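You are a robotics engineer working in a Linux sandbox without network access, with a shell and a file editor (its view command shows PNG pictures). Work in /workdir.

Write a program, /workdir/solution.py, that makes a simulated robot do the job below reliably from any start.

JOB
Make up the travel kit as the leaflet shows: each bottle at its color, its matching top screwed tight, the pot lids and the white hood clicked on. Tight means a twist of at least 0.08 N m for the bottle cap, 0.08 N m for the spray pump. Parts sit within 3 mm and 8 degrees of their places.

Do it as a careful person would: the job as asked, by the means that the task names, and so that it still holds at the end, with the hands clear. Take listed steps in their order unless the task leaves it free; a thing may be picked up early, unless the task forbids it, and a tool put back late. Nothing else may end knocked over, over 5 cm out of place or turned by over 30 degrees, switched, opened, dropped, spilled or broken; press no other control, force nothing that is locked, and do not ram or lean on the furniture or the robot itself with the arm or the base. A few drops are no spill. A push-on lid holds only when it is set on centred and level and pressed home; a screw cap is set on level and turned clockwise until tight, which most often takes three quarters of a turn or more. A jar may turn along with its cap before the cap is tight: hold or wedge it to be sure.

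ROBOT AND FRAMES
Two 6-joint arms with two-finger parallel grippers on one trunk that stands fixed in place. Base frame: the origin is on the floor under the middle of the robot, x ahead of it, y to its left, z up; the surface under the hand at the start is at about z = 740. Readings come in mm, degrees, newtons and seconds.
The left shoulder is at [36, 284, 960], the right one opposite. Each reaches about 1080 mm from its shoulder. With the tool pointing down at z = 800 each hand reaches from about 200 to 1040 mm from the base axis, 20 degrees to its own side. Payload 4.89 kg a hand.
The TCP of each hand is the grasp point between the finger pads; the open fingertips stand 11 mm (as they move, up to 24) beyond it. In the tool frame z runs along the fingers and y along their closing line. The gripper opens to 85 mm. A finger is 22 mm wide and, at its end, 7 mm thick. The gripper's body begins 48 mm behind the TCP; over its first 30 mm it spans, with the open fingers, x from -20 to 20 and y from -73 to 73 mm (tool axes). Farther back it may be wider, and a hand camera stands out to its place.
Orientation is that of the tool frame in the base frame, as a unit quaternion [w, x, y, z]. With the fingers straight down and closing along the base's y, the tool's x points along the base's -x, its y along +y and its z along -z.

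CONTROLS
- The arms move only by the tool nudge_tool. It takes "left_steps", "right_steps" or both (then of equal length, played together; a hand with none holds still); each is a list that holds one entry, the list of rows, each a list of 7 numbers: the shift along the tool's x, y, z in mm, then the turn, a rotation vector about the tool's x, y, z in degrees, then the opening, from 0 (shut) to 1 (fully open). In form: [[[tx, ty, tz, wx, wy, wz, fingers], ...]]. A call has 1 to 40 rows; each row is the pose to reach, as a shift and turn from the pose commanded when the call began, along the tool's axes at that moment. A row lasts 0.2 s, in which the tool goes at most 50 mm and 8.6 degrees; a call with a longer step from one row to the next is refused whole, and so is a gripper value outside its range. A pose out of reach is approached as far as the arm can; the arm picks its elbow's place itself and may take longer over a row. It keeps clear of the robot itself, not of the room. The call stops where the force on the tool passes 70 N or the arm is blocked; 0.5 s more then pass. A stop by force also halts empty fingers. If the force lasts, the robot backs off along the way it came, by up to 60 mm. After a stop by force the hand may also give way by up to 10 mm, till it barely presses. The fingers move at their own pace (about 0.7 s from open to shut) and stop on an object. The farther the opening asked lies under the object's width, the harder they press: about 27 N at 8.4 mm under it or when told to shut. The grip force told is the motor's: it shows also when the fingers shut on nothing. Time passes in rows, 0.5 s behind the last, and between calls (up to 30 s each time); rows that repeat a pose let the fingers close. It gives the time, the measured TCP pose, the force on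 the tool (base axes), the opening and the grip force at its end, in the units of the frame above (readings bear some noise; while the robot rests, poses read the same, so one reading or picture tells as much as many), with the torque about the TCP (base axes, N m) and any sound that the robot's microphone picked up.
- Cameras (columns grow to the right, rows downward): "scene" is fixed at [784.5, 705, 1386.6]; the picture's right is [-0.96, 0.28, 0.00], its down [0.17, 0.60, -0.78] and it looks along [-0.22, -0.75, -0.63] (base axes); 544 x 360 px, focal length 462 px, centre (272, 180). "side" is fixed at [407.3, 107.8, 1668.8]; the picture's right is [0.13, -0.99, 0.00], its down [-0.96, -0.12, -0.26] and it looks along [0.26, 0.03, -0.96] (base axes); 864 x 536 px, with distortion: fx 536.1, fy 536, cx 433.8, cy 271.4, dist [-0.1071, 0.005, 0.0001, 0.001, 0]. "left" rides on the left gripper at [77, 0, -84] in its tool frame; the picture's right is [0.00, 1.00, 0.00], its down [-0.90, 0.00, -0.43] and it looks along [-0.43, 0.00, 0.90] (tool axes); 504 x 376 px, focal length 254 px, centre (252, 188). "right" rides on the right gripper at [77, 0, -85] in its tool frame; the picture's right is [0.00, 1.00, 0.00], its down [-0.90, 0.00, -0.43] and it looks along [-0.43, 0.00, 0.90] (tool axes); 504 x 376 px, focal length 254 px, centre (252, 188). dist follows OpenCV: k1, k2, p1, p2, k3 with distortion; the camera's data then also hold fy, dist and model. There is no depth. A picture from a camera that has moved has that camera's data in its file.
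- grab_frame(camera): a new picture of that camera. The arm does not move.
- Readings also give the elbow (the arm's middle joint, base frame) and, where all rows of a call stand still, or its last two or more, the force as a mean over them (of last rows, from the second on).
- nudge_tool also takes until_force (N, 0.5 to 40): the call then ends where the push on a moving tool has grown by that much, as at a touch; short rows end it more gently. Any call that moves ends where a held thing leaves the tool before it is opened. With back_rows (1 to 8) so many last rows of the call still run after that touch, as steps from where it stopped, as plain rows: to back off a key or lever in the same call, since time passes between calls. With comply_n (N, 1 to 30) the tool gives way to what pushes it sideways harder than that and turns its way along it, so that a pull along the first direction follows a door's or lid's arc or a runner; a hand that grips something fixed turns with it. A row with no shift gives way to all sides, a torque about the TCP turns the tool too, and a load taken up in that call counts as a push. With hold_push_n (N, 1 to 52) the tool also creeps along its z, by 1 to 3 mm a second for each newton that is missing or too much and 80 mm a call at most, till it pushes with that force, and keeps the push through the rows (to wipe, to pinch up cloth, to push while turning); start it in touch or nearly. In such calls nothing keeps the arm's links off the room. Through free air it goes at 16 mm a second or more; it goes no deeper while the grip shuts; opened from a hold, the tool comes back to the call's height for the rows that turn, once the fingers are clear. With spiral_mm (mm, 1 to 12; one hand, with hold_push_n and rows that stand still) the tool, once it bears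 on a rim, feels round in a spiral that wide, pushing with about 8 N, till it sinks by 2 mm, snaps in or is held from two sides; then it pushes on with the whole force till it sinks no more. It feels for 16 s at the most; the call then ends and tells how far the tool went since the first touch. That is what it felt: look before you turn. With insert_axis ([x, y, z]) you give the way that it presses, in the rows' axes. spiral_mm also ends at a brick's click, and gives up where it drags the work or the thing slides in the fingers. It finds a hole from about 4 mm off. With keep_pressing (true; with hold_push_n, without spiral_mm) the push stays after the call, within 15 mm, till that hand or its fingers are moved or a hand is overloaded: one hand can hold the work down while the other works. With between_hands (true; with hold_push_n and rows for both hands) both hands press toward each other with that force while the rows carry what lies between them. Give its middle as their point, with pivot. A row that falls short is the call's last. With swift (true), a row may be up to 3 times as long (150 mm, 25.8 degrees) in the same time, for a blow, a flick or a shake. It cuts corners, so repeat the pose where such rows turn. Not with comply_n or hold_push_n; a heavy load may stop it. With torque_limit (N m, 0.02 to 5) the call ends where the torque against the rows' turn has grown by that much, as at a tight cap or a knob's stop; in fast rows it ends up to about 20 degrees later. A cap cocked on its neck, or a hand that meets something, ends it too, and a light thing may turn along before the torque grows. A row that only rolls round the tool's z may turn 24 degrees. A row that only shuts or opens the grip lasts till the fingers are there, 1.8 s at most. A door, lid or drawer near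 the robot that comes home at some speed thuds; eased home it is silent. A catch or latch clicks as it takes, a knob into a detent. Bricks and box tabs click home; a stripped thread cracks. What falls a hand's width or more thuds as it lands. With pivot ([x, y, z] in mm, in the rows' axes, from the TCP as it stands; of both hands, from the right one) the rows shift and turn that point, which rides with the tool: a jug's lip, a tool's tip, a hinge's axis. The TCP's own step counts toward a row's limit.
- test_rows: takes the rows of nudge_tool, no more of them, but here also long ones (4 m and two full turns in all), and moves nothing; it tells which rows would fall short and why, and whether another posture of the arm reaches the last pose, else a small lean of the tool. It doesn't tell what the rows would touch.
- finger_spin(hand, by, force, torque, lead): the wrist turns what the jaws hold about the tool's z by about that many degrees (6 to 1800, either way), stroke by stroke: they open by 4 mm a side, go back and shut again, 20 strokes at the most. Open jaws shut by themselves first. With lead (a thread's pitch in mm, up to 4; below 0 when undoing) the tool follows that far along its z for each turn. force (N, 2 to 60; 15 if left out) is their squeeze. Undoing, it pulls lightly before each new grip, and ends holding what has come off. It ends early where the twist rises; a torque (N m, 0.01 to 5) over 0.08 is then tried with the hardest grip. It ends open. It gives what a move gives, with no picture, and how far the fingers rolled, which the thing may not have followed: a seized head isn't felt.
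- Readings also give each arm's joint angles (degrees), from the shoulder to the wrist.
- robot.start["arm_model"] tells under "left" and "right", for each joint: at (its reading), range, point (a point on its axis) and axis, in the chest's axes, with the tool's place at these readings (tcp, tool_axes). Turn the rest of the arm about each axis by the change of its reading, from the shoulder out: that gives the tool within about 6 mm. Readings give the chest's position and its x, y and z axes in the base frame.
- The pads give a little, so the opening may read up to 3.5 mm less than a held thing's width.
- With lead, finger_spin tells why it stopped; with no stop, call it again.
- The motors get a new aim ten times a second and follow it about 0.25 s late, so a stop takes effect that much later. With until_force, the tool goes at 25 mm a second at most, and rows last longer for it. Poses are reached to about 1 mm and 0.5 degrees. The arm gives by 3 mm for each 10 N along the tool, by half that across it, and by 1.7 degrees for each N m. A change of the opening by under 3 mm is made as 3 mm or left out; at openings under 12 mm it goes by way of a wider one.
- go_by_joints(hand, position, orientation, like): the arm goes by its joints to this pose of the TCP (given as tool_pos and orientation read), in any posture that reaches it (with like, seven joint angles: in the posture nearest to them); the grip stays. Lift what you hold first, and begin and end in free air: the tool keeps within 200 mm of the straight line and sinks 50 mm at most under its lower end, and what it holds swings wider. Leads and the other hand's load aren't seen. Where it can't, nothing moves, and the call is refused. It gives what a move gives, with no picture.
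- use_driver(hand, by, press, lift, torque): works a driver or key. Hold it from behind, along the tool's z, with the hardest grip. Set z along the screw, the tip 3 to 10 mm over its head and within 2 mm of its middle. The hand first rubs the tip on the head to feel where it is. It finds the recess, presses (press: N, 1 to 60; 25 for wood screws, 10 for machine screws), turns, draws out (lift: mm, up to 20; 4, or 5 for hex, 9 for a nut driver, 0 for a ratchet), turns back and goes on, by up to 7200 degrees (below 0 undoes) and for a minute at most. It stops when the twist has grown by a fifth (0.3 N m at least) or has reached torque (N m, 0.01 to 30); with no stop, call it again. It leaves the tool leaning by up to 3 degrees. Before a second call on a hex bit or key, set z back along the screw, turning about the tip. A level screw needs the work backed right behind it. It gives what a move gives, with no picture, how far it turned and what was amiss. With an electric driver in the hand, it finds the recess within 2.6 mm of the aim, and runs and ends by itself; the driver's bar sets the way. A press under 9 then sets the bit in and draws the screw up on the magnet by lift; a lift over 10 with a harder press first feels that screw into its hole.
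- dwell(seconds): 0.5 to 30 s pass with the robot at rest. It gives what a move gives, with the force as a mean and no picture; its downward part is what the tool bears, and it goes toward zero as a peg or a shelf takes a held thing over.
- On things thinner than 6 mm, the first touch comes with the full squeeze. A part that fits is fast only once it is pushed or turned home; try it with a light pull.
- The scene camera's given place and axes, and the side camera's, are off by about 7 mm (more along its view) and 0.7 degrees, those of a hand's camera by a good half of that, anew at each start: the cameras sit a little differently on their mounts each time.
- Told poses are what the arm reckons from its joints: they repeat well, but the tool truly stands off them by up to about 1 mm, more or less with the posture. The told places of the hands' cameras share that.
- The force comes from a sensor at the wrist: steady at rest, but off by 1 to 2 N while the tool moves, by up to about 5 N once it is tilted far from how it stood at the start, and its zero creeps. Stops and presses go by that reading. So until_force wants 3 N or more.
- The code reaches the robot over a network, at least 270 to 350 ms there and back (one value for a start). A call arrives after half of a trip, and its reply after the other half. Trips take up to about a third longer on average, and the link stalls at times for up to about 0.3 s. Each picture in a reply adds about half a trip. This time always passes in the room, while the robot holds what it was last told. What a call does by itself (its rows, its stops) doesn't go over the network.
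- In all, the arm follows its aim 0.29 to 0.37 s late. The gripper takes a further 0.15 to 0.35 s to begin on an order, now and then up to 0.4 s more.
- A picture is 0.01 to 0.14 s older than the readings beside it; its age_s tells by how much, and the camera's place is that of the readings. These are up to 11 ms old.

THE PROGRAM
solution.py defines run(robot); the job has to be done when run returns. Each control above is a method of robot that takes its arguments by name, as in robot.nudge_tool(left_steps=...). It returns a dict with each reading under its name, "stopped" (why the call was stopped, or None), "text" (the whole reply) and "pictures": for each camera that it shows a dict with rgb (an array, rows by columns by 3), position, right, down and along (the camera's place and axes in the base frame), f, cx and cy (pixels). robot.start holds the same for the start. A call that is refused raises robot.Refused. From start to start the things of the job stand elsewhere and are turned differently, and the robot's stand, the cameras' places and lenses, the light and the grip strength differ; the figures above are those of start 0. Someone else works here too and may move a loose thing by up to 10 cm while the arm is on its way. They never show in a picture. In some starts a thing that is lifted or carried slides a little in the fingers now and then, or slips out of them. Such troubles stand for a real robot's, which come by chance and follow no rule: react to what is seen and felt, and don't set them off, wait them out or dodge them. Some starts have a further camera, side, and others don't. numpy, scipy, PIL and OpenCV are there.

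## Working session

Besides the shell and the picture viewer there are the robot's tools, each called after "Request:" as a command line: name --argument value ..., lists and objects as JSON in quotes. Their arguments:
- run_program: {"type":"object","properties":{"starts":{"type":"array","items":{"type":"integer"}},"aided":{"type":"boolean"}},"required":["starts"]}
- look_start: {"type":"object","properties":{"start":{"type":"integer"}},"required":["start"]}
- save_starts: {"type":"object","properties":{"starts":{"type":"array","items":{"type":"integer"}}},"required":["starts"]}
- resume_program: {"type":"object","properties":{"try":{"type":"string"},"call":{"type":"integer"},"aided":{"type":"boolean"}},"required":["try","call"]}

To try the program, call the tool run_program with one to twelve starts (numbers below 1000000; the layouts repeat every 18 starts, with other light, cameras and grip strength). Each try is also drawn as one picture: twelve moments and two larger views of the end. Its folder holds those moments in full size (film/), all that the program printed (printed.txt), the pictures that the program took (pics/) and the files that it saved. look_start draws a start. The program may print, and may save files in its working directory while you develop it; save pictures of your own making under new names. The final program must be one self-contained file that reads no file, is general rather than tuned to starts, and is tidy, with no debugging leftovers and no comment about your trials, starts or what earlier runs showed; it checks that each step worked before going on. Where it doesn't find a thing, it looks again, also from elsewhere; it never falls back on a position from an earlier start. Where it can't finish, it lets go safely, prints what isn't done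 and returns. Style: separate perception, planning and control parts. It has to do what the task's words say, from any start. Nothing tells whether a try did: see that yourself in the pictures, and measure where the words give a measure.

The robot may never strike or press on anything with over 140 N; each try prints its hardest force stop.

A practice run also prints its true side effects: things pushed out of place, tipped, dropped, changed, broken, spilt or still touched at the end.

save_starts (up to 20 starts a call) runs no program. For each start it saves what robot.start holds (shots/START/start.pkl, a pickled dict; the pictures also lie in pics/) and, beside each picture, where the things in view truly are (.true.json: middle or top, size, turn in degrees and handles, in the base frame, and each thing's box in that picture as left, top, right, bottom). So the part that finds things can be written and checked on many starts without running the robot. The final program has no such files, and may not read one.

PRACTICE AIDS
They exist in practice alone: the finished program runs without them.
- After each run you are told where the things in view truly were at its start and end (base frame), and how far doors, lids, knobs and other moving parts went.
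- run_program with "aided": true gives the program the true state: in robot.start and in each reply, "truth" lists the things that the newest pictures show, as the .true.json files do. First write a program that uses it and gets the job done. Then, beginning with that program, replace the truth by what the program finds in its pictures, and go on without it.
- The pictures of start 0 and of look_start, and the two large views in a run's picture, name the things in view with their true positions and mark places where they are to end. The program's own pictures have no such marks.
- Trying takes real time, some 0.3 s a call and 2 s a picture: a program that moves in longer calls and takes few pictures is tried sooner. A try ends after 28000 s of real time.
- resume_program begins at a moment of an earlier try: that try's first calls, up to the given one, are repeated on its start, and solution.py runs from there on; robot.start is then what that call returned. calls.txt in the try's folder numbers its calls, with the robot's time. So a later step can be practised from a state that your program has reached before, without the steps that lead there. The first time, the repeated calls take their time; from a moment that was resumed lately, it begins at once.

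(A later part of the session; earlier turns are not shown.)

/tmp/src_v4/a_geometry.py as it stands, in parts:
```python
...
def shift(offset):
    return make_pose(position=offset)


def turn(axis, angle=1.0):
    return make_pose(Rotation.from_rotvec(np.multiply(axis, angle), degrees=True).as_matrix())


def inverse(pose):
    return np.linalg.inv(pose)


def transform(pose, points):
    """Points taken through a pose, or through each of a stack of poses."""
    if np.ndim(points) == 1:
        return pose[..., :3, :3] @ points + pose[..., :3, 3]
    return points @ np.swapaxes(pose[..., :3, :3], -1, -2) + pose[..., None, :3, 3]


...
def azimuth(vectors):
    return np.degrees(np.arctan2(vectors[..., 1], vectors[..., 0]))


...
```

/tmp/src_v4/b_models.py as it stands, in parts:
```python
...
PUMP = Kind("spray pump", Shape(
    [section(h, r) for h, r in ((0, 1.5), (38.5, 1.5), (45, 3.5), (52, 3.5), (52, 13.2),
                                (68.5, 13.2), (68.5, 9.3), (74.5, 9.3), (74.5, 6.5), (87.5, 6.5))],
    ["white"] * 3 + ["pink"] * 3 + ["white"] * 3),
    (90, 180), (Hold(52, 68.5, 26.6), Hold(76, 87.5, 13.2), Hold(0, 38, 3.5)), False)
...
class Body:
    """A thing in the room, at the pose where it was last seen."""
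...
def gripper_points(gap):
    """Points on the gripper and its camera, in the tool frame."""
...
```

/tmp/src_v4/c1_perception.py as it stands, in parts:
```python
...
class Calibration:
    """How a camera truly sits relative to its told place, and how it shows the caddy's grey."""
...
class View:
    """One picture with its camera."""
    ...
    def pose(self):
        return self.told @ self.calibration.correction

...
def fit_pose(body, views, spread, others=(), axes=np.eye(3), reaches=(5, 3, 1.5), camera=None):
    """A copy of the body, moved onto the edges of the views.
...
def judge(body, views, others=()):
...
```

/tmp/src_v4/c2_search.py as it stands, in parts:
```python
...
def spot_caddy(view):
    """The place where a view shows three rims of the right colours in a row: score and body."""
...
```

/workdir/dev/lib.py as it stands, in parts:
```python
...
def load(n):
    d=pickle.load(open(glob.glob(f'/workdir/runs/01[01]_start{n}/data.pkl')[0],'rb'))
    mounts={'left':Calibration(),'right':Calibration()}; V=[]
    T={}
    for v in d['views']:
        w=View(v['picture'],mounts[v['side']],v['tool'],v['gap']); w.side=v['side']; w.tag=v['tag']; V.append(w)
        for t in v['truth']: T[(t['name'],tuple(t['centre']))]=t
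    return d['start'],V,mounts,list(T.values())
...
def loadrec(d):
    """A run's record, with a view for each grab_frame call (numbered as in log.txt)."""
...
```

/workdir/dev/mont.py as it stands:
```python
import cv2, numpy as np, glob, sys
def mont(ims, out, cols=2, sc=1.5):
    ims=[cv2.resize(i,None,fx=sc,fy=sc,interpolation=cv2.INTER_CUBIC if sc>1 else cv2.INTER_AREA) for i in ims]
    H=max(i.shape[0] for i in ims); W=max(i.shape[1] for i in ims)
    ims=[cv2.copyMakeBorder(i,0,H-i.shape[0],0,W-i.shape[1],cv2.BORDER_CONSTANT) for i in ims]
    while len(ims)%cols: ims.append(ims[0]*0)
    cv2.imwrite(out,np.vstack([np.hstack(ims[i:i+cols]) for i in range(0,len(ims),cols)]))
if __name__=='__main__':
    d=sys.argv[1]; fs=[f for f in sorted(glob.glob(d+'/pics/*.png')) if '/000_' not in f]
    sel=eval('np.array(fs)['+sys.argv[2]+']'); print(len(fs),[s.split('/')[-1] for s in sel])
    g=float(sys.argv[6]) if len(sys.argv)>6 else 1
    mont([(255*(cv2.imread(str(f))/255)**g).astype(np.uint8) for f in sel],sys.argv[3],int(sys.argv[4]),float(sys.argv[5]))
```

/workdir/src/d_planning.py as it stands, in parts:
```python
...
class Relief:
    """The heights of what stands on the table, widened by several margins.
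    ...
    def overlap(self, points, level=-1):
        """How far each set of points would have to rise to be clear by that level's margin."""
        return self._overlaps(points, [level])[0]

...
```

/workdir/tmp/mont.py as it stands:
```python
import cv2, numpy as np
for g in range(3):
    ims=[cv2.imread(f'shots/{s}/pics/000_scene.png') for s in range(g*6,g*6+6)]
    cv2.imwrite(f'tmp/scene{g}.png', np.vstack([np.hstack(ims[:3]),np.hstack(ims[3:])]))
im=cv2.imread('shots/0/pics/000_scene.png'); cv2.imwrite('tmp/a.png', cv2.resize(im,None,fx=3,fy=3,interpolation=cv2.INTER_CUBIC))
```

```bash
cd /workdir; cut -c1-200 runs/030_start125/log.txt | head; ls runs/030_start125/pics | head -40 | tr '\n' ' '; echo; cut -c1-220 runs/030_start129/log.txt | grep -v "TRUTH (" | awk '/PLAN spray pump/{p=1} p' | head -70
```

```text
[16 33] SETBACK the caddy does not show from close by
[31 62] SETBACK the caddy does not show from close by
[46 91] SETBACK the caddy does not show from close by
000_left.json 000_left.png 000_right.json 000_right.png 000_scene.json 000_scene.png 000_side.json 000_side.png 001_scene.json 001_scene.png 002_left.json 002_left.png 003_right.json 003_right.png 007_right.json 007_right.png 010_right.json 010_right.png 012_right.json 012_right.png 015_right.json 015_right.png 018_right.json 018_right.png 020_right.json 020_right.png 022_scene.json 022_scene.png 023_left.json 023_left.png 024_right.json 024_right.png 026_right.json 026_right.png 029_right.json 029_right.png 031_right.json 031_right.png 034_right.json 034_right.png 
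[156 477] PLAN spray pump 0.2s direct cost 3.3 arm 1 w 27 open 42 lean/yaw [(0, -162), (0, -177)] tip [ 0.   0.  58.5]
[158 482]   track spray pump confirm e0.68 c0.88 s0.6 d [-0.2 -0.1  0. ] err [ 0.  -0.2 -0.5] tilt 0
[160 487]   feel 5 False above goal [-0.2 -0.4  0.2] F [ 0.4 -0.1 -0.4]
[161 487]   track spray pump confirm e0.65 c0.87 s0.6 d [-0.1 -0.  -0. ] err [-0.  -0.2 -0.5] tilt 0
[162 490]   grip True 26.9 33.9
[163 490]   track spray pump True e0.51 c0.75 s0.4 d [ 0.9  0.1 -0. ] err [ 0.7  0.3 -0.5] tilt 0
[165 494]   inhand e0.53 c0.85 s0.6 (([0.2, 0. , 0.2]), ([-0. ,  0.2,  0. ]), 'err [ 0.9 -0.3 -0.4] tilt 0', 'err [ 0.7 -0.3 -0.5] tilt 0')
[165 494]   carried err [ 0.7 -0.2 -0.2] tilt 0
[165 494]   caddy e0.72 c0.91 s0.6 d [ 0.6 -0.4 -0. ] yaw -135.45
[165 494]   track pink bottle True e0.62 c0.94 s0.8 d [-0.1  0.2  0. ] err [ 0.5 -0.5 -0.3] tilt 0
[168 506]   feel 4 True above goal [ 0.3  0.1 12.3] F [-0.2 -0.5  1. ]
[172 512]   track spray pump confirm e0.61 c0.93 s0.6 d [-0.3 -0.1 -0. ] err [ 0.2 -0.6 -1. ] tilt 0
[174 518]   feel 5 False above goal [-0.3  0.3 -0. ] F [-0.1 -0.2 -0.1]
[175 518]   track spray pump confirm e0.59 c0.91 s0.6 d [0.5 0.  0. ] err [ 0.7 -0.6 -1. ] tilt 0
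[176 520]   grip True 26.9 33.8
[177 522]   feel 4 True above goal [-0.2  0.4  2.6] F [ 0.1 -0.5  0.7]
[178 585]     finger_spin ['fingers rolled: 737.0', 'strokes: 7', 'stopped: the twist at the wrist rose to the torque asked for']
[181 589]   track spray pump confirm e0.62 c0.95 s0.6 d [-0.2  0.3  0. ] err [ 0.3 -0.5 -0.2] tilt 0
[181 589] PLAN hood 0.1s direct cost 1.6 arm 1 w 24 open 39 lean/yaw [(0, -71), (0, 136)] tip [0.  0.  4.5]
[183 593] SETBACK the hood is not where it was
[183 593]   track hood confirm e0.01 c0.00 s1.0 d [0. 0. 0.] err [-60.5  12.2  -0.4] tilt 0
[197 621]   track hood False e0.01 c0.00 s4.0 d [0. 0. 0.] err [-60.5  12.2  -0.4] tilt 0
[197 621] survey 1s 6 3 funnel [-290.  -99.   22.] t0 0.73; pot lid [  46. -118.    6.] t0 0.83; pot lid [147. -99.   6.] t0 0.83; pot [ -61. -181.   13.] t0 0.73; pot [ -45. -117.   13.] t0 0.70; hood [125.  39.  12.] t
[197 621] inspect teal cap [-0.3 -1.   0.3] 0.57 s3.8; yellow cap [ 0.1 -0.5  0.4] 0.61 s3.6; spray pump [ 0.1 -0.3  0.7] 0.56 s2.1
[197 621] PLAN hood 0.1s direct cost 1.9 arm 1 w 24 open 39 lean/yaw [(0, -137), (0, 136)] tip [0.  0.  8.5]
[199 629]   track hood confirm e0.72 c0.97 s1.0 d [ 0.1 -0.5  0. ] err [ 0.5 -0.6 -0.4] tilt 0
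[201 633]   feel 5 True above goal [-0.1 -0.5 52.1] F [ 0.  -2.6  2.4]
[201 633] SETBACK the hand met something beside the hood
[214 658] survey 0s 6 3 funnel [-290.  -99.   22.] t0 0.73; pot lid [  46. -118.    6.] t0 0.82; pot lid [147. -99.   6.] t0 0.82; pot [ -61. -181.   13.] t0 0.74; pot [ -45. -117.   14.] t0 0.72; hood [125.  39.  12.] t
[214 658] TRUTH square shampoo bottle true [-65.  54.  55.] t0; got (([-29.,  12., -10.]), 0) | square lotion bottle true [-11.  46.  55.] t0; got (([-22.,   6., -10.]), 0) | square spray bottle true [42. 36. 55.] t0; go
[214 658] inspect teal cap [-2.3 -3.6  0.6] 0.00 s3.3; yellow cap [-0.3 -1.3 -3.5] 0.05 s2.4; spray pump [0.1 1.5 0.5] 0.08 s1.8
[214 658] survey 7s 6 3 funnel [-290.  -99.   22.] t0 0.73; pot lid [  46. -118.    6.] t0 0.82; pot lid [147. -99.   6.] t0 0.82; pot [ -61. -181.   13.] t0 0.74; pot [ -45. -117.   14.] t0 0.72; hood [125.  39.  12.] t
[214 658] TRUTH bottle cap true [-54.  24.  81.] t0; got None | bottle cap true [ 0. 25. 81.] t0; got None | spray pump true [54. 25. 64.] t0; got None | square shampoo bottle true [-65.  54.  55.] t0; got (([-29.,  12.,
[230 712] survey 12s 12 3 funnel [-290.  -99.   22.] t0 0.76; pot lid [  46. -118.    6.] t0 0.79; pot lid [147. -99.   6.] t0 0.81; pot [ -61. -181.   14.] t0 0.73; pot [ -45. -117.   14.] t0 0.70; hood [125.  40.  12.]
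[230 712] TRUTH square shampoo bottle true [-65.  54.  55.] t0; got (([-29.,  12., -10.]), 0) | square lotion bottle true [-11.  46.  55.] t0; got (([-22.,   6., -10.]), 0) | square spray bottle true [42. 36. 55.] t0; go
[230 712] inspect teal bottle [2.3 0.3 1.6] 0.00 s5.3; yellow bottle [-2.4  2.   0.8] 0.03 s5.3; pink bottle [-2.   1.5  1.3] 0.10 s4.9
[230 712] survey 23s 12 3 funnel [-290.  -99.   22.] t0 0.76; pot lid [  46. -118.    6.] t0 0.79; pot lid [147. -99.   6.] t0 0.81; pot [ -61. -181.   14.] t0 0.73; pot [ -45. -117.   14.] t0 0.70; hood [125.  40.  12.]
[230 712] TRUTH square shampoo bottle true [-65.  54.  55.] t0; got None | square lotion bottle true [-11.  46.  55.] t0; got None | square spray bottle true [42. 36. 55.] t0; got None | bottle cap true [-65.  54.  91.] 
[230 712] survey 24s 12 3 funnel [-290.  -99.   22.] t0 0.76; pot lid [  46. -118.    6.] t0 0.79; pot lid [147. -99.   6.] t0 0.81; pot [ -61. -181.   14.] t0 0.73; pot [ -45. -117.   14.] t0 0.70; hood [125.  40.  12.]
[230 712] TRUTH square shampoo bottle true [-65.  54.  55.] t0; got (([ 0., -0., 12.]), 0) | square lotion bottle true [-11.  46.  55.] t0; got (([44., 32., 12.]), 0) | square spray bottle true [42. 36. 55.] t0; got (([-
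[230 712] PLAN teal bottle 0.0s direct cost 1.3 arm 1 w 34 open 49 lean/yaw [(0, 124), (0, -135)] tip [ 0.   0.  36.5]
[232 746] SETBACK the teal bottle is not where it was
[232 746]   track teal bottle confirm e0.36 c0.86 s0.9 d [0. 0. 0.] err [ 0.1 -0.3 11.7] tilt 0
[245 769]   track teal bottle False e0.35 c0.77 s2.7 d [0. 0. 0.] err [ 0.1 -0.3 11.7] tilt 0
[245 769]   track pink bottle False e0.44 c0.73 s3.8 d [0. 0. 0.] err [-0.7  0.  11.7] tilt 0
[245 769] survey 14s 6 3 funnel [-290.  -99.   22.] t0 0.74; pot lid [  46. -118.    6.] t0 0.82; pot lid [147. -99.   6.] t0 0.82; pot [ -61. -181.   14.] t0 0.75; pot [ -45. -117.   14.] t0 0.73; hood [125.  40.  12.] 
[245 769] TRUTH square shampoo bottle true [-65.  54.  55.] t0; got None | square lotion bottle true [-11.  46.  55.] t0; got None | square spray bottle true [42. 36. 55.] t0; got None | bottle cap true [-65.  54.  91.] 
[261 829] survey 24s 12 3 funnel [-290.  -99.   22.] t0 0.77; pot lid [  46. -118.    6.] t0 0.79; pot lid [147. -99.   6.] t0 0.81; pot [ -61. -181.   14.] t0 0.74; pot [ -45. -117.   14.] t0 0.73; hood [125.  40.  12.]
[261 829] TRUTH square shampoo bottle true [-65.  54.  55.] t0; got None | square lotion bottle true [-11.  46.  55.] t0; got None | square spray bottle true [42. 36. 55.] t0; got None | bottle cap true [-65.  54.  91.] 
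[261 829] survey 25s 12 3 funnel [-290.  -99.   22.] t0 0.77; pot lid [  46. -118.    6.] t0 0.79; pot lid [147. -99.   6.] t0 0.81; pot [ -61. -181.   14.] t0 0.74; pot [ -45. -117.   14.] t0 0.73; hood [125.  40.  12.]
[261 829] TRUTH square shampoo bottle true [-65.  54.  55.] t0; got (([-0., -0., 12.]), 0) | square lotion bottle true [-11.  46.  55.] t0; got (([44., 32., 12.]), 0) | square spray bottle true [42. 36. 55.] t0; got (([-
[261 829] PLAN teal bottle 0.0s direct cost 1.3 arm 1 w 34 open 49 lean/yaw [(0, -146), (0, -135)] tip [ 0.   0.  36.5]
[263 865] SETBACK the teal bottle is not where it was
[263 865]   track teal bottle confirm e0.32 c0.79 s0.9 d [0. 0. 0.] err [-0.1 -0.3 11.7] tilt 0
[276 889]   track teal bottle False e0.37 c0.76 s2.7 d [0. 0. 0.] err [-0.1 -0.3 11.7] tilt 0
[276 889]   track pink bottle False e0.43 c0.71 s3.8 d [0. 0. 0.] err [-0.7 -0.  11.7] tilt 0
[276 889] survey 10s 6 3 funnel [-290.  -99.   22.] t0 0.75; pot lid [  46. -118.    6.] t0 0.81; pot lid [147. -99.   6.] t0 0.82; pot [ -61. -181.   14.] t0 0.75; pot [ -45. -117.   14.] t0 0.74; hood [125.  40.  12.] 
[276 889] TRUTH square shampoo bottle true [-65.  54.  55.] t0; got None | square lotion bottle true [-11.  46.  55.] t0; got None | square spray bottle true [42. 36. 55.] t0; got None | bottle cap true [-65.  54.  91.] 
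[292 948] survey 15s 12 3 funnel [-290.  -99.   22.] t0 0.76; pot lid [  46. -118.    6.] t0 0.82; pot lid [147. -99.   6.] t0 0.83; pot [ -61. -181.   14.] t0 0.74; pot [ -45. -117.   14.] t0 0.73; hood [125.  39.  12.]
[292 948] TRUTH square shampoo bottle true [-65.  54.  55.] t0; got None | square lotion bottle true [-11.  46.  55.] t0; got None | square spray bottle true [42. 36. 55.] t0; got None | bottle cap true [-65.  54.  91.] 
[292 948] survey 15s 12 3 funnel [-290.  -99.   22.] t0 0.76; pot lid [  46. -118.    6.] t0 0.82; pot lid [147. -99.   6.] t0 0.83; pot [ -61. -181.   14.] t0 0.74; pot [ -45. -117.   14.] t0 0.73; hood [125.  39.  12.]
[292 948] TRUTH square shampoo bottle true [-65.  54.  55.] t0; got (([-0., -1., 12.]), 0) | square lotion bottle true [-11.  46.  55.] t0; got (([44., 31., 12.]), 0) | square spray bottle true [42. 36. 55.] t0; got (([-
[292 948] PLAN teal bottle 0.0s direct cost 1.9 arm 1 w 34 open 49 lean/yaw [(0, -57), (0, -135)] tip [ 0.   0.  36.5]
[295 988] SETBACK the teal bottle is not where it was
[295 988]   track teal bottle confirm e0.30 c0.71 s0.9 d [0. 0. 0.] err [-0.1 -0.6 11.7] tilt 0
[309 1016]   track teal bottle False e0.38 c0.76 s2.7 d [0. 0. 0.] err [-0.1 -0.6 11.7] tilt 0
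[309 1016]   track pink bottle False e0.43 c0.72 s3.8 d [0. 0. 0.] err [-0.7 -0.  11.7] tilt 0
[309 1016]   track yellow cap False e0.31 c0.72 s3.9 d [0. 0. 0.] err [ -0.9  16.5 -50.2] tilt 0
[309 1016] survey 11s 6 3 funnel [-290.  -99.   22.] t0 0.75; pot lid [  46. -118.    6.] t0 0.82; pot lid [147. -99.   6.] t0 0.82; pot [ -61. -181.   14.] t0 0.75; pot [ -45. -117.   14.] t0 0.75; hood [125.  40.  12.]
[309 1016] TRUTH square shampoo bottle true [-65.  54.  55.] t0; got None | square lotion bottle true [-11.  46.  55.] t0; got None | square spray bottle true [42. 36. 55.] t0; got None | bottle cap true [-65.  54.  91.]
```

```bash
cd /workdir; export OMP_NUM_THREADS=1; cat > tmp/t129.py <<'E'
import pickle,numpy as np
np.set_printoptions(suppress=True,precision=1,linewidth=200)
st,rec=pickle.load(open('/workdir/runs/030_start129/rec.pkl','rb'))
pickle.dump((st,rec[:235]),open('/workdir/runs/030_start129/rec.pkl','wb'))
for i in range(195,208):
    k,kw,o=rec[i]
    h='right'
    T={t['name']:t for t in o.get('truth',[])}
    c=T.get('kit caddy'); b=T.get('square spray bottle')
    rows=kw.get('right_steps') or kw.get('left_steps')
    print(i+1,k,[q for q in kw if q!='camera'],rows and len(rows[0]),o.get('time'),o.get(h+'_tool_pos'),o.get(h+'_orientation'),o.get(h+'_wrist_force'),o.get(h+'_finger_gap'),'elbow',o.get(h+'_elbow'),'J',o.get(h+'_joint angles'),c and (c['centre'],c['yaw'],c['tilt']),b and b['centre'],o['stopped'] and o['stopped'][:60] if 'stopped' in o else '')
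E
python3 tmp/t129.py; sed -n '/^def gripper_points/,$p' src/b_models.py; grep -n "^ *\(19[5-9]\|20[0-6]\)" runs/030_start129/calls.txt | cut -c1-100; du -sh runs; ls runs/030_start129/pics | sed -n '1,400p' | grep png | awk 'NR>60 && NR<100' | tr '\n' ' '
```

```text
196 nudge_tool ['right_steps'] 10 620.9 [735.1, -143.2, 908.1] [-0.198, 0.376, 0.901, 0.084] [-0.5, -0.4, -0.5] 85.1 elbow [349.0, -386.0, 1269.9] J [5.3, 43.2, 0.0, 63.7, 90.7, 71.0, 47.9] ([649.0, -112.0, 754.0], -136.0, 0) [628.0, -168.0, 785.0] None
197 grab_frame [] None None None None None None elbow None J None ([649.0, -112.0, 754.0], -136.0, 0) [628.0, -168.0, 785.0] None
198 nudge_tool ['right_steps'] 16 629.1 [587.4, -228.7, 828.5] [0.002, -0.368, 0.93, 0.001] [-0.7, -2.3, 3.9] 42.4 elbow [227.9, -395.1, 1350.1] J [6.0, 23.5, 0.0, 112.1, 135.8, 89.8, -37.1] ([625.0, -133.0, 818.0], -132.0, 55) [603.0, -193.0, 790.0] None
199 grab_frame [] None None None None None None elbow None J None ([625.0, -133.0, 818.0], -132.0, 55) [604.0, -193.0, 790.0] None
200 nudge_tool ['right_steps'] 2 631.1 [587.4, -229.6, 828.4] [0.004, -0.374, 0.927, 0.0] [-0.5, -2.7, 3.7] 41.9 elbow [226.8, -395.0, 1349.8] J [6.0, 23.4, 0.0, 112.2, 135.9, 89.9, -37.9] ([624.0, -133.0, 819.0], -132.0, 57) [603.0, -193.0, 789.0] None
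201 nudge_tool ['until_force', 'right_steps'] 12 632.7 [587.4, -229.1, 824.5] [0.004, -0.373, 0.928, 0.0] [0.0, -2.6, 2.4] 41.3 elbow [230.0, -394.9, 1349.0] J [6.0, 23.8, 0.0, 112.4, 136.6, 89.8, -37.8] ([626.0, -133.0, 822.0], -134.0, 64) [606.0, -189.0, 786.0] stopped in row 3 (right hand): the force on the tool changed
202 nudge_tool ['right_steps'] 3 635.4 [587.5, -228.3, 864.6] [-0.001, -0.372, 0.928, 0.001] [0.3, -0.3, -0.4] 39.2 elbow [204.0, -397.0, 1359.0] J [6.2, 20.0, 0.0, 110.0, 129.9, 90.0, -37.5] ([674.0, -116.0, 764.0], -145.0, 0) [644.0, -168.0, 795.0] None
203 nudge_tool ['right_steps'] 15 640.2 [574.5, -236.5, 929.7] [-0.096, 0.383, 0.918, 0.04] [0.2, -0.7, -0.5] 85.1 elbow [171.1, -409.9, 1370.1] J [1.5, 15.1, 0.0, 103.8, 110.7, 81.3, 46.1] ([674.0, -116.0, 764.0], -145.0, 0) [644.0, -168.0, 795.0] None
204 grab_frame [] None None None None None None elbow None J None ([674.0, -116.0, 764.0], -145.0, 0) [644.0, -168.0, 795.0] None
205 nudge_tool ['right_steps'] 8 643.4 [490.6, -136.8, 930.3] [-0.095, 0.383, 0.918, 0.039] [0.1, -0.5, -0.3] 85.1 elbow [129.9, -395.9, 1379.0] J [13.3, 10.0, 0.0, 110.8, 114.6, 79.9, 58.0] ([674.0, -116.0, 764.0], -145.0, 0) [644.0, -168.0, 795.0] None
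206 grab_frame [] None None None None None None elbow None J None ([674.0, -116.0, 764.0], -145.0, 0) [644.0, -168.0, 795.0] None
207 nudge_tool ['right_steps'] 10 647.1 [612.0, -17.5, 929.1] [-0.096, 0.383, 0.918, 0.04] [-0.5, -1.0, -0.4] 85.1 elbow [261.0, -336.0, 1325.1] J [20.9, 30.8, 0.0, 81.8, 107.7, 79.1, 65.7] ([674.0, -116.0, 764.0], -145.0, 0) [644.0, -168.0, 795.0] None
208 grab_frame [] None None None None None None elbow None J None ([674.0, -116.0, 764.0], -145.0, 0) [644.0, -168.0, 795.0] None
def gripper_points(gap):
    """Points on the gripper and its camera, in the tool frame."""
    groups = []
    for index, (outline, half) in enumerate(finger_prisms(gap)):
        spacing = 5 if index < 2 else 9
        flat = np.vstack([outline, along_outline(outline, spacing + 2)[0]])
        for x in np.linspace(-half, half, int(2 * half / spacing) + 1):
            groups += [np.c_[np.full(len(flat), x), flat * (side, 1)] for side in (1, -1)]
    blocks = [((-20, 20), (-38, 38), (-75, -48)), ((-30, 30), (-42, 42), (-100, -75)),
              ((-58, 42), (-42, 42), (-185, -100)), ((-58, -33), (-19, 19), (-100, -82)),
              ((42, 108), (-24, 24), (-125, -78))]
    for block in blocks:
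        axes = [np.linspace(a, b, int((b - a) / 14) + 2) for a, b in block]
        grid = np.array(list(itertools.product(*axes)))
        on_side = np.isin(grid[:, 0], block[0]) | np.isin(grid[:, 1], block[1])
        groups.append(grid[on_side | (grid[:, 2] == block[2][1])])
    return np.vstack(groups)


class ArmModel:
    """Closed-form kinematics of one arm in its working posture, elbow up."""

    UPPER_ARM, FOREARM, SIDEWAYS, WRIST_LINK, HAND = 425.0, 392.0, 134.0, 100.0, 242.0
    LIMITS = np.array([(-150, 150), (-80, 105), (14, 150), (-20, 215), (25, 155), (-168, 168)])
    # From the arm's base, with y toward the other arm: where the hand is parked, and the shoulder.
    PARKING, SHOULDER = np.array([290, 0, 190]), np.array([63, 120, 0])
    BALL = unit(np.array([p for p in itertools.product((-1, 0, 1), (-1, 0, 1), (-1, 0)) if any(p)]))

    def __init__(self, side, start):
        self.mirror = np.array([1, -1 if side == "left" else 1, 1])
        self.base = np.add(start["chest position"], start["arm_model"][side]["point"][0])
        other = start["arm_model"]["right" if side == "left" else "left"]["point"][0]
        self.keep_out = [(np.add(start["chest position"], other) + place * self.mirror * (1, -1, 1),
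                          radius) for place, radius in ((self.SHOULDER, 170), (self.PARKING, 195))]

    def solve(self, tools):
        """For a stack of tool poses: the joint angles, and the places of elbow and wrist joints."""
        x, z = tools[:, :3, 0] * self.mirror, tools[:, :3, 2] * self.mirror
        wrist = (tools[:, :3, 3] - self.base) * self.mirror - self.HAND * z
        with np.errstate(invalid="ignore"):
            pan = np.radians(azimuth(wrist)) - np.arcsin(self.SIDEWAYS / length(wrist[:, :2]))
            out = np.c_[np.cos(pan), np.sin(pan), 0 * pan]
            across = np.cross(Z, out)
            link = unit(np.cross(z, across))
            knuckle = wrist - self.WRIST_LINK * link
            forearm_end = knuckle - self.SIDEWAYS * across
            span = length(forearm_end)
            a, b = self.UPPER_ARM, self.FOREARM
            bend = np.arccos((span ** 2 - a ** 2 - b ** 2) / (2 * a * b))
        lift = (np.arctan2(np.sum(forearm_end * out, 1), forearm_end[:, 2])
                - np.arctan2(b * np.sin(bend), a + b * np.cos(bend)))
        pitch = lift + bend + np.pi / 2 - np.arctan2(np.sum(link * out, 1), link[:, 2])
        roll = np.arctan2(np.sum(np.cross(x, link) * z, 1), -np.sum(link * x, 1))
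        angles = np.degrees(np.c_[pan, lift, bend, pitch, np.arccos(np.sum(z * across, 1)), roll])
        elbow = a * (out * np.sin(lift)[:, None] + Z * np.cos(lift)[:, None])
        joints = np.stack([elbow, forearm_end, knuckle, wrist], axis=1)
        return angles, joints * self.mirror + self.base

    def slack(self, tools):
        """How far the arm stays from its limits and the other arm; below 0 it is out of reach."""
        angles, joints = self.solve(tools)
        rooms = [angles - self.LIMITS[:, 0], self.LIMITS[:, 1] - angles]
        rooms += [(length(joints - centre) - radius) / 5 for centre, radius in self.keep_out]
        return np.nan_to_num(np.hstack(rooms).min(axis=1), nan=-90)

    def link_points(self, tools):
        """Points on the underside of the forearm and the wrist."""
        elbow, forearm_end, knuckle, wrist = np.nan_to_num(self.solve(tools)[1]).swapaxes(0, 1)
        centres = [wrist, knuckle, forearm_end, (wrist + knuckle) / 2]
        centres += [forearm_end + part * (elbow - forearm_end) for part in (0.2, 0.4)]
        return np.concatenate([centre[:, None] + 62 * self.BALL for centre in centres], axis=1)

195:195 617.6 s grab_frame
196:196 620.9 s nudge_tool
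197:197 621.2 s grab_frame
198:198 629.1 s nudge_tool
199:199 629.5 s grab_frame
200:200 631.1 s nudge_tool
201:201 632.7 s nudge_tool
202:202 635.4 s nudge_tool
203:203 640.2 s nudge_tool
204:204 640.5 s grab_frame
205:205 643.4 s nudge_tool
206:206 643.8 s grab_frame
1950:1950 6943.6 s nudge_tool
1951:1951 6944.0 s grab_frame
1952:1952 6949.5 s nudge_tool
1953:1953 6952.6 s nudge_tool
1954:1954 6953.0 s grab_frame
1955:1955 6987.2 s nudge_tool
1956:1956 6987.7 s grab_frame
1957:1957 6989.4 s nudge_tool
1958:1958 6993.7 s nudge_tool
1959:1959 6994.0 s grab_frame
1960:1960 6996.6 s nudge_tool
1961:1961 6997.0 s grab_frame
1962:1962 7000.9 s nudge_tool
1963:1963 7001.3 s grab_frame
1964:1964 7002.8 s nudge_tool
1965:1965 7005.9 s nudge_tool
1966:1966 7014.4 s nudge_tool
1967:1967 7016.2 s nudge_tool
1968:1968 7018.1 s nudge_tool
1969:1969 7022.4 s nudge_tool
1970:1970 7022.7 s grab_frame
1971:1971 7025.6 s nudge_tool
1972:1972 7026.0 s grab_frame
1973:1973 7029.2 s nudge_tool
1974:1974 7029.7 s grab_frame
1975:1975 7032.9 s nudge_tool
1976:1976 7033.3 s grab_frame
1977:1977 7036.1 s nudge_tool
1978:1978 7036.5 s grab_frame
1979:1979 7039.7 s nudge_tool
1980:1980 7040.1 s grab_frame
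1981:1981 7054.6 s nudge_tool
1982:1982 7054.9 s grab_frame
1983:1983 7060.3 s nudge_tool
1984:1984 7061.6 s nudge_tool
1985:1985 7061.9 s grab_frame
1986:1986 7067.4 s nudge_tool
1987:1987 7068.7 s nudge_tool
1988:1988 7069.2 s grab_frame
1989:1989 7072.6 s nudge_tool
1990:1990 7073.0 s grab_frame
1991:1991 7078.5 s nudge_tool
1992:1992 7079.8 s nudge_tool
1993:1993 7080.1 s grab_frame
1994:1994 7085.6 s nudge_tool
1995:1995 7086.9 s nudge_tool
1996:1996 7087.2 s grab_frame
1997:1997 7121.7 s nudge_tool
1998:1998 7124.2 s nudge_tool
1999:1999 7130.1 s nudge_tool
2000:2000 7131.9 s nudge_tool
2001:2001 7132.3 s grab_frame
2002:2002 7133.9 s nudge_tool
2003:2003 7137.3 s nudge_tool
2004:2004 7137.7 s grab_frame
2005:2005 7139.8 s nudge_tool
2006:2006 7140.2 s grab_frame
2007:2007 7145.0 s nudge_tool
2008:2008 7145.4 s grab_frame
2009:2009 7146.8 s nudge_tool
2010:2010 7150.7 s nudge_tool
2011:2011 7159.3 s nudge_tool
2012:2012 7160.9 s nudge_tool
2013:2013 7162.8 s nudge_tool
2014:2014 7168.4 s nudge_tool
2015:2015 7168.8 s grab_frame
2016:2016 7171.6 s nudge_tool
2017:2017 7172.0 s grab_frame
2018:2018 7175.2 s nudge_tool
2019:2019 7175.6 s grab_frame
2020:2020 7178.8 s nudge_tool
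2021:2021 7179.2 s grab_frame
2022:2022 7182.0 s nudge_tool
2023:2023 7182.4 s grab_frame
2024:2024 7187.9 s nudge_tool
2025:2025 7189.9 s nudge_tool
2026:2026 7195.2 s nudge_tool
2027:2027 7196.7 s nudge_tool
2028:2028 7197.1 s grab_frame
2029:2029 7209.5 s nudge_tool
2030:2030 7209.8 s grab_frame
2031:2031 7215.3 s nudge_tool
2032:2032 7218.3 s nudge_tool
2033:2033 7218.7 s grab_frame
2034:2034 7224.4 s nudge_tool
2035:2035 7227.5 s nudge_tool
2036:2036 7227.9 s grab_frame
2037:2037 7231.5 s nudge_tool
2038:2038 7231.9 s grab_frame
2039:2039 7237.3 s nudge_tool
2040:2040 7240.4 s nudge_tool
2041:2041 7240.8 s grab_frame
2042:2042 7246.4 s nudge_tool
2043:2043 7249.5 s nudge_tool
2044:2044 7249.9 s grab_frame
2045:2045 7284.2 s nudge_tool
2046:2046 7286.7 s nudge_tool
2047:2047 7292.6 s nudge_tool
2048:2048 7294.4 s nudge_tool
2049:2049 7294.8 s grab_frame
2050:2050 7296.4 s nudge_tool
2051:2051 7301.7 s nudge_tool
2052:2052 7302.1 s grab_frame
2053:2053 7304.1 s nudge_tool
2054:2054 7304.4 s grab_frame
2055:2055 7309.3 s nudge_tool
2056:2056 7309.7 s grab_frame
2057:2057 7311.2 s nudge_tool
2058:2058 7315.1 s nudge_tool
2059:2059 7323.5 s nudge_tool
2060:2060 7325.1 s nudge_tool
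2061:2061 7327.0 s nudge_tool
2062:2062 7332.5 s nudge_tool
2063:2063 7332.9 s grab_frame
2064:2064 7335.8 s nudge_tool
2065:2065 7336.1 s grab_frame
2066:2066 7339.5 s nudge_tool
2067:2067 7339.9 s grab_frame
2068:2068 7343.2 s nudge_tool
2069:2069 7343.5 s grab_frame
7.7G	runs
1065_right.png 1067_right.png 1069_right.png 1071_right.png 1074_right.png 1077_right.png 1079_right.png 107_right.png 1082_right.png 1085_right.png 1088_right.png 1092_right.png 1097_right.png 1099_right.png 1101_right.png 1103_right.png 1105_right.png 1107_right.png 1109_right.png 1112_right.png 1115_right.png 1117_right.png 1120_right.png 1123_right.png 1125_right.png 1128_right.png 1132_right.png 1134_right.png 1136_right.png 1138_right.png 1140_right.png 1142_right.png 1144_right.png 1147_right.png 1150_right.png 1152_right.png 1156_right.png 1159_right.png 115_right.png 
```

```bash
cd /workdir; export OMP_NUM_THREADS=1; rm -rf runs/030_start129/pics/{2[4-9],[3-9][0-9],[12][0-9][0-9]}[0-9]_* ; cat > tmp/t129b.py <<'E'
exec(open('/workdir/dev/lib.py').read())
st,rec,V,caddy=loadrec('030_start129')
start=V[197].tool; pump=Body(PUMP.shape,caddy.pose@shift((54,26,20.3))); rel=Relief(caddy.pose,[pump])
for r in rec[197][1]['right_steps'][0]:
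    T=start@shift(r[:3])@turn(np.array(r[3:6]))
    print(transform(inverse(caddy.pose),T[:3,3]).round(),round(r[6]*85),'overlap as planned (85): %.0f'%rel.overlap(transform(T,gripper_points(85)),0),' real (42): %.0f'%rel.overlap(transform(T,gripper_points(42)),0))
st,rec=pickle.load(open('/workdir/runs/030_start125/rec.pkl','rb'))
ims=[];cal=Calibration()
for i,(k,kw,o) in enumerate(rec[:16]):
    if k=='grab_frame':
        p=o['pictures'][kw['camera']]; v=View(p); s,c=spot_caddy(v)
        if c:
            f=fit_pose(c,[v],(8,8,12,.5,.5,4),reaches=(12,8,5,3)); j=judge(f,[v]); print(i+1,kw,'%.4f'%s,c.pose[:3,3],azimuth(c.pose[:3,0]),j)
        else: print(i+1,kw,s)
        ims.append(cv2.resize(np.ascontiguousarray(p['rgb'][...,::-1]),(400,298)))
cv2.imwrite('tmp/ov.png',np.vstack([np.hstack(ims[:3]),np.hstack(ims[3:6])]))
E
python3 tmp/t129b.py
```

```text
[-39.  84. 168.] 39 overlap as planned (85): -72  real (42): -72
[-39.  84. 168.] 39 overlap as planned (85): -72  real (42): -72
[-27.  80. 162.] 39 overlap as planned (85): -72  real (42): -72
[-14.  77. 156.] 39 overlap as planned (85): -74  real (42): -74
[ -1.  73. 150.] 39 overlap as planned (85): -76  real (42): -76
[ 11.  70. 143.] 39 overlap as planned (85): -80  real (42): -80
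[ 24.  67. 137.] 39 overlap as planned (85): -87  real (42): -87
[ 37.  63. 131.] 39 overlap as planned (85): -84  real (42): -95
[ 49.  60. 126.] 39 overlap as planned (85): -78  real (42): -19
[ 62.  57. 126.] 39 overlap as planned (85): -31  real (42): 2
[ 75.  53. 126.] 39 overlap as planned (85): -21  real (42): 3
[ 87.  50. 126.] 39 overlap as planned (85): -28  real (42): -15
[100.  46. 126.] 39 overlap as planned (85): -97  real (42): -92
[113.  43.  97.] 39 overlap as planned (85): -70  real (42): -70
[125.  40.  88.] 39 overlap as planned (85): -74  real (42): -63
[125.  40.  88.] 39 overlap as planned (85): -74  real (42): -63
1 {'camera': 'scene'} 0.0818 [ 617. -100.  740.] -135.0 Verdict(edges=np.float64(0.6869010779614318), colour=np.float64(0.5151553211688269), seen=np.float64(1.0), evidence=np.float64(64.31110547979094))
2 {'camera': 'left'} 0.0002 [1151.  323.  740.] 48.00000000000001 Verdict(edges=np.float64(0.1264599912872034), colour=np.float64(0.19789867769730718), seen=np.float64(0.8706979736249598), evidence=np.float64(-51.47939310379894))
3 {'camera': 'right'} 0.0002 [605. -85. 740.] -135.0 Verdict(edges=np.float64(0.884106242806137), colour=np.float64(0.38849349319934845), seen=np.float64(1.0), evidence=np.float64(201.05835678232262))
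6 {'camera': 'right'} 0.0000 [695.  11. 740.] 36.0 Verdict(edges=np.float64(0.1079878252004034), colour=np.float64(0.06675986728941401), seen=np.float64(0.8572803078896728), evidence=np.float64(-129.11323891845754))
8 {'camera': 'right'} 0.0031 [ 608. -262.  740.] -111.00000000000004 Verdict(edges=np.float64(0.10081023920867432), colour=np.float64(0.11743227992080459), seen=np.float64(1.0), evidence=np.float64(-103.53718395811863))
10 {'camera': 'right'} 0.0024 [704.  38. 740.] 0.0 Verdict(edges=np.float64(0.0975409353141794), colour=np.float64(0.05271878513197104), seen=np.float64(0.869983948635634), evidence=np.float64(-133.0752823423543))
12 {'camera': 'right'} 0.0003 [ 650. -244.  740.] 171.0 Verdict(edges=np.float64(0.11503318402408677), colour=np.float64(0.14756317970980154), seen=np.float64(0.8762376237623765), evidence=np.float64(-120.40772572017009))
14 {'camera': 'right'} 0.0000 [ 353. -124.  740.] -12.000000000000032 Verdict(edges=np.float64(0.07151926115062784), colour=np.float64(0.18480964052602092), seen=np.float64(0.7089096172402702), evidence=np.float64(-111.63521759212705))
16 {'camera': 'right'} 0.0008 [ 623. -211.  740.] -135.0 Verdict(edges=np.float64(0.163887831061203), colour=np.float64(0.07669719643805675), seen=np.float64(1.0), evidence=np.float64(-111.03859553683631))
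```

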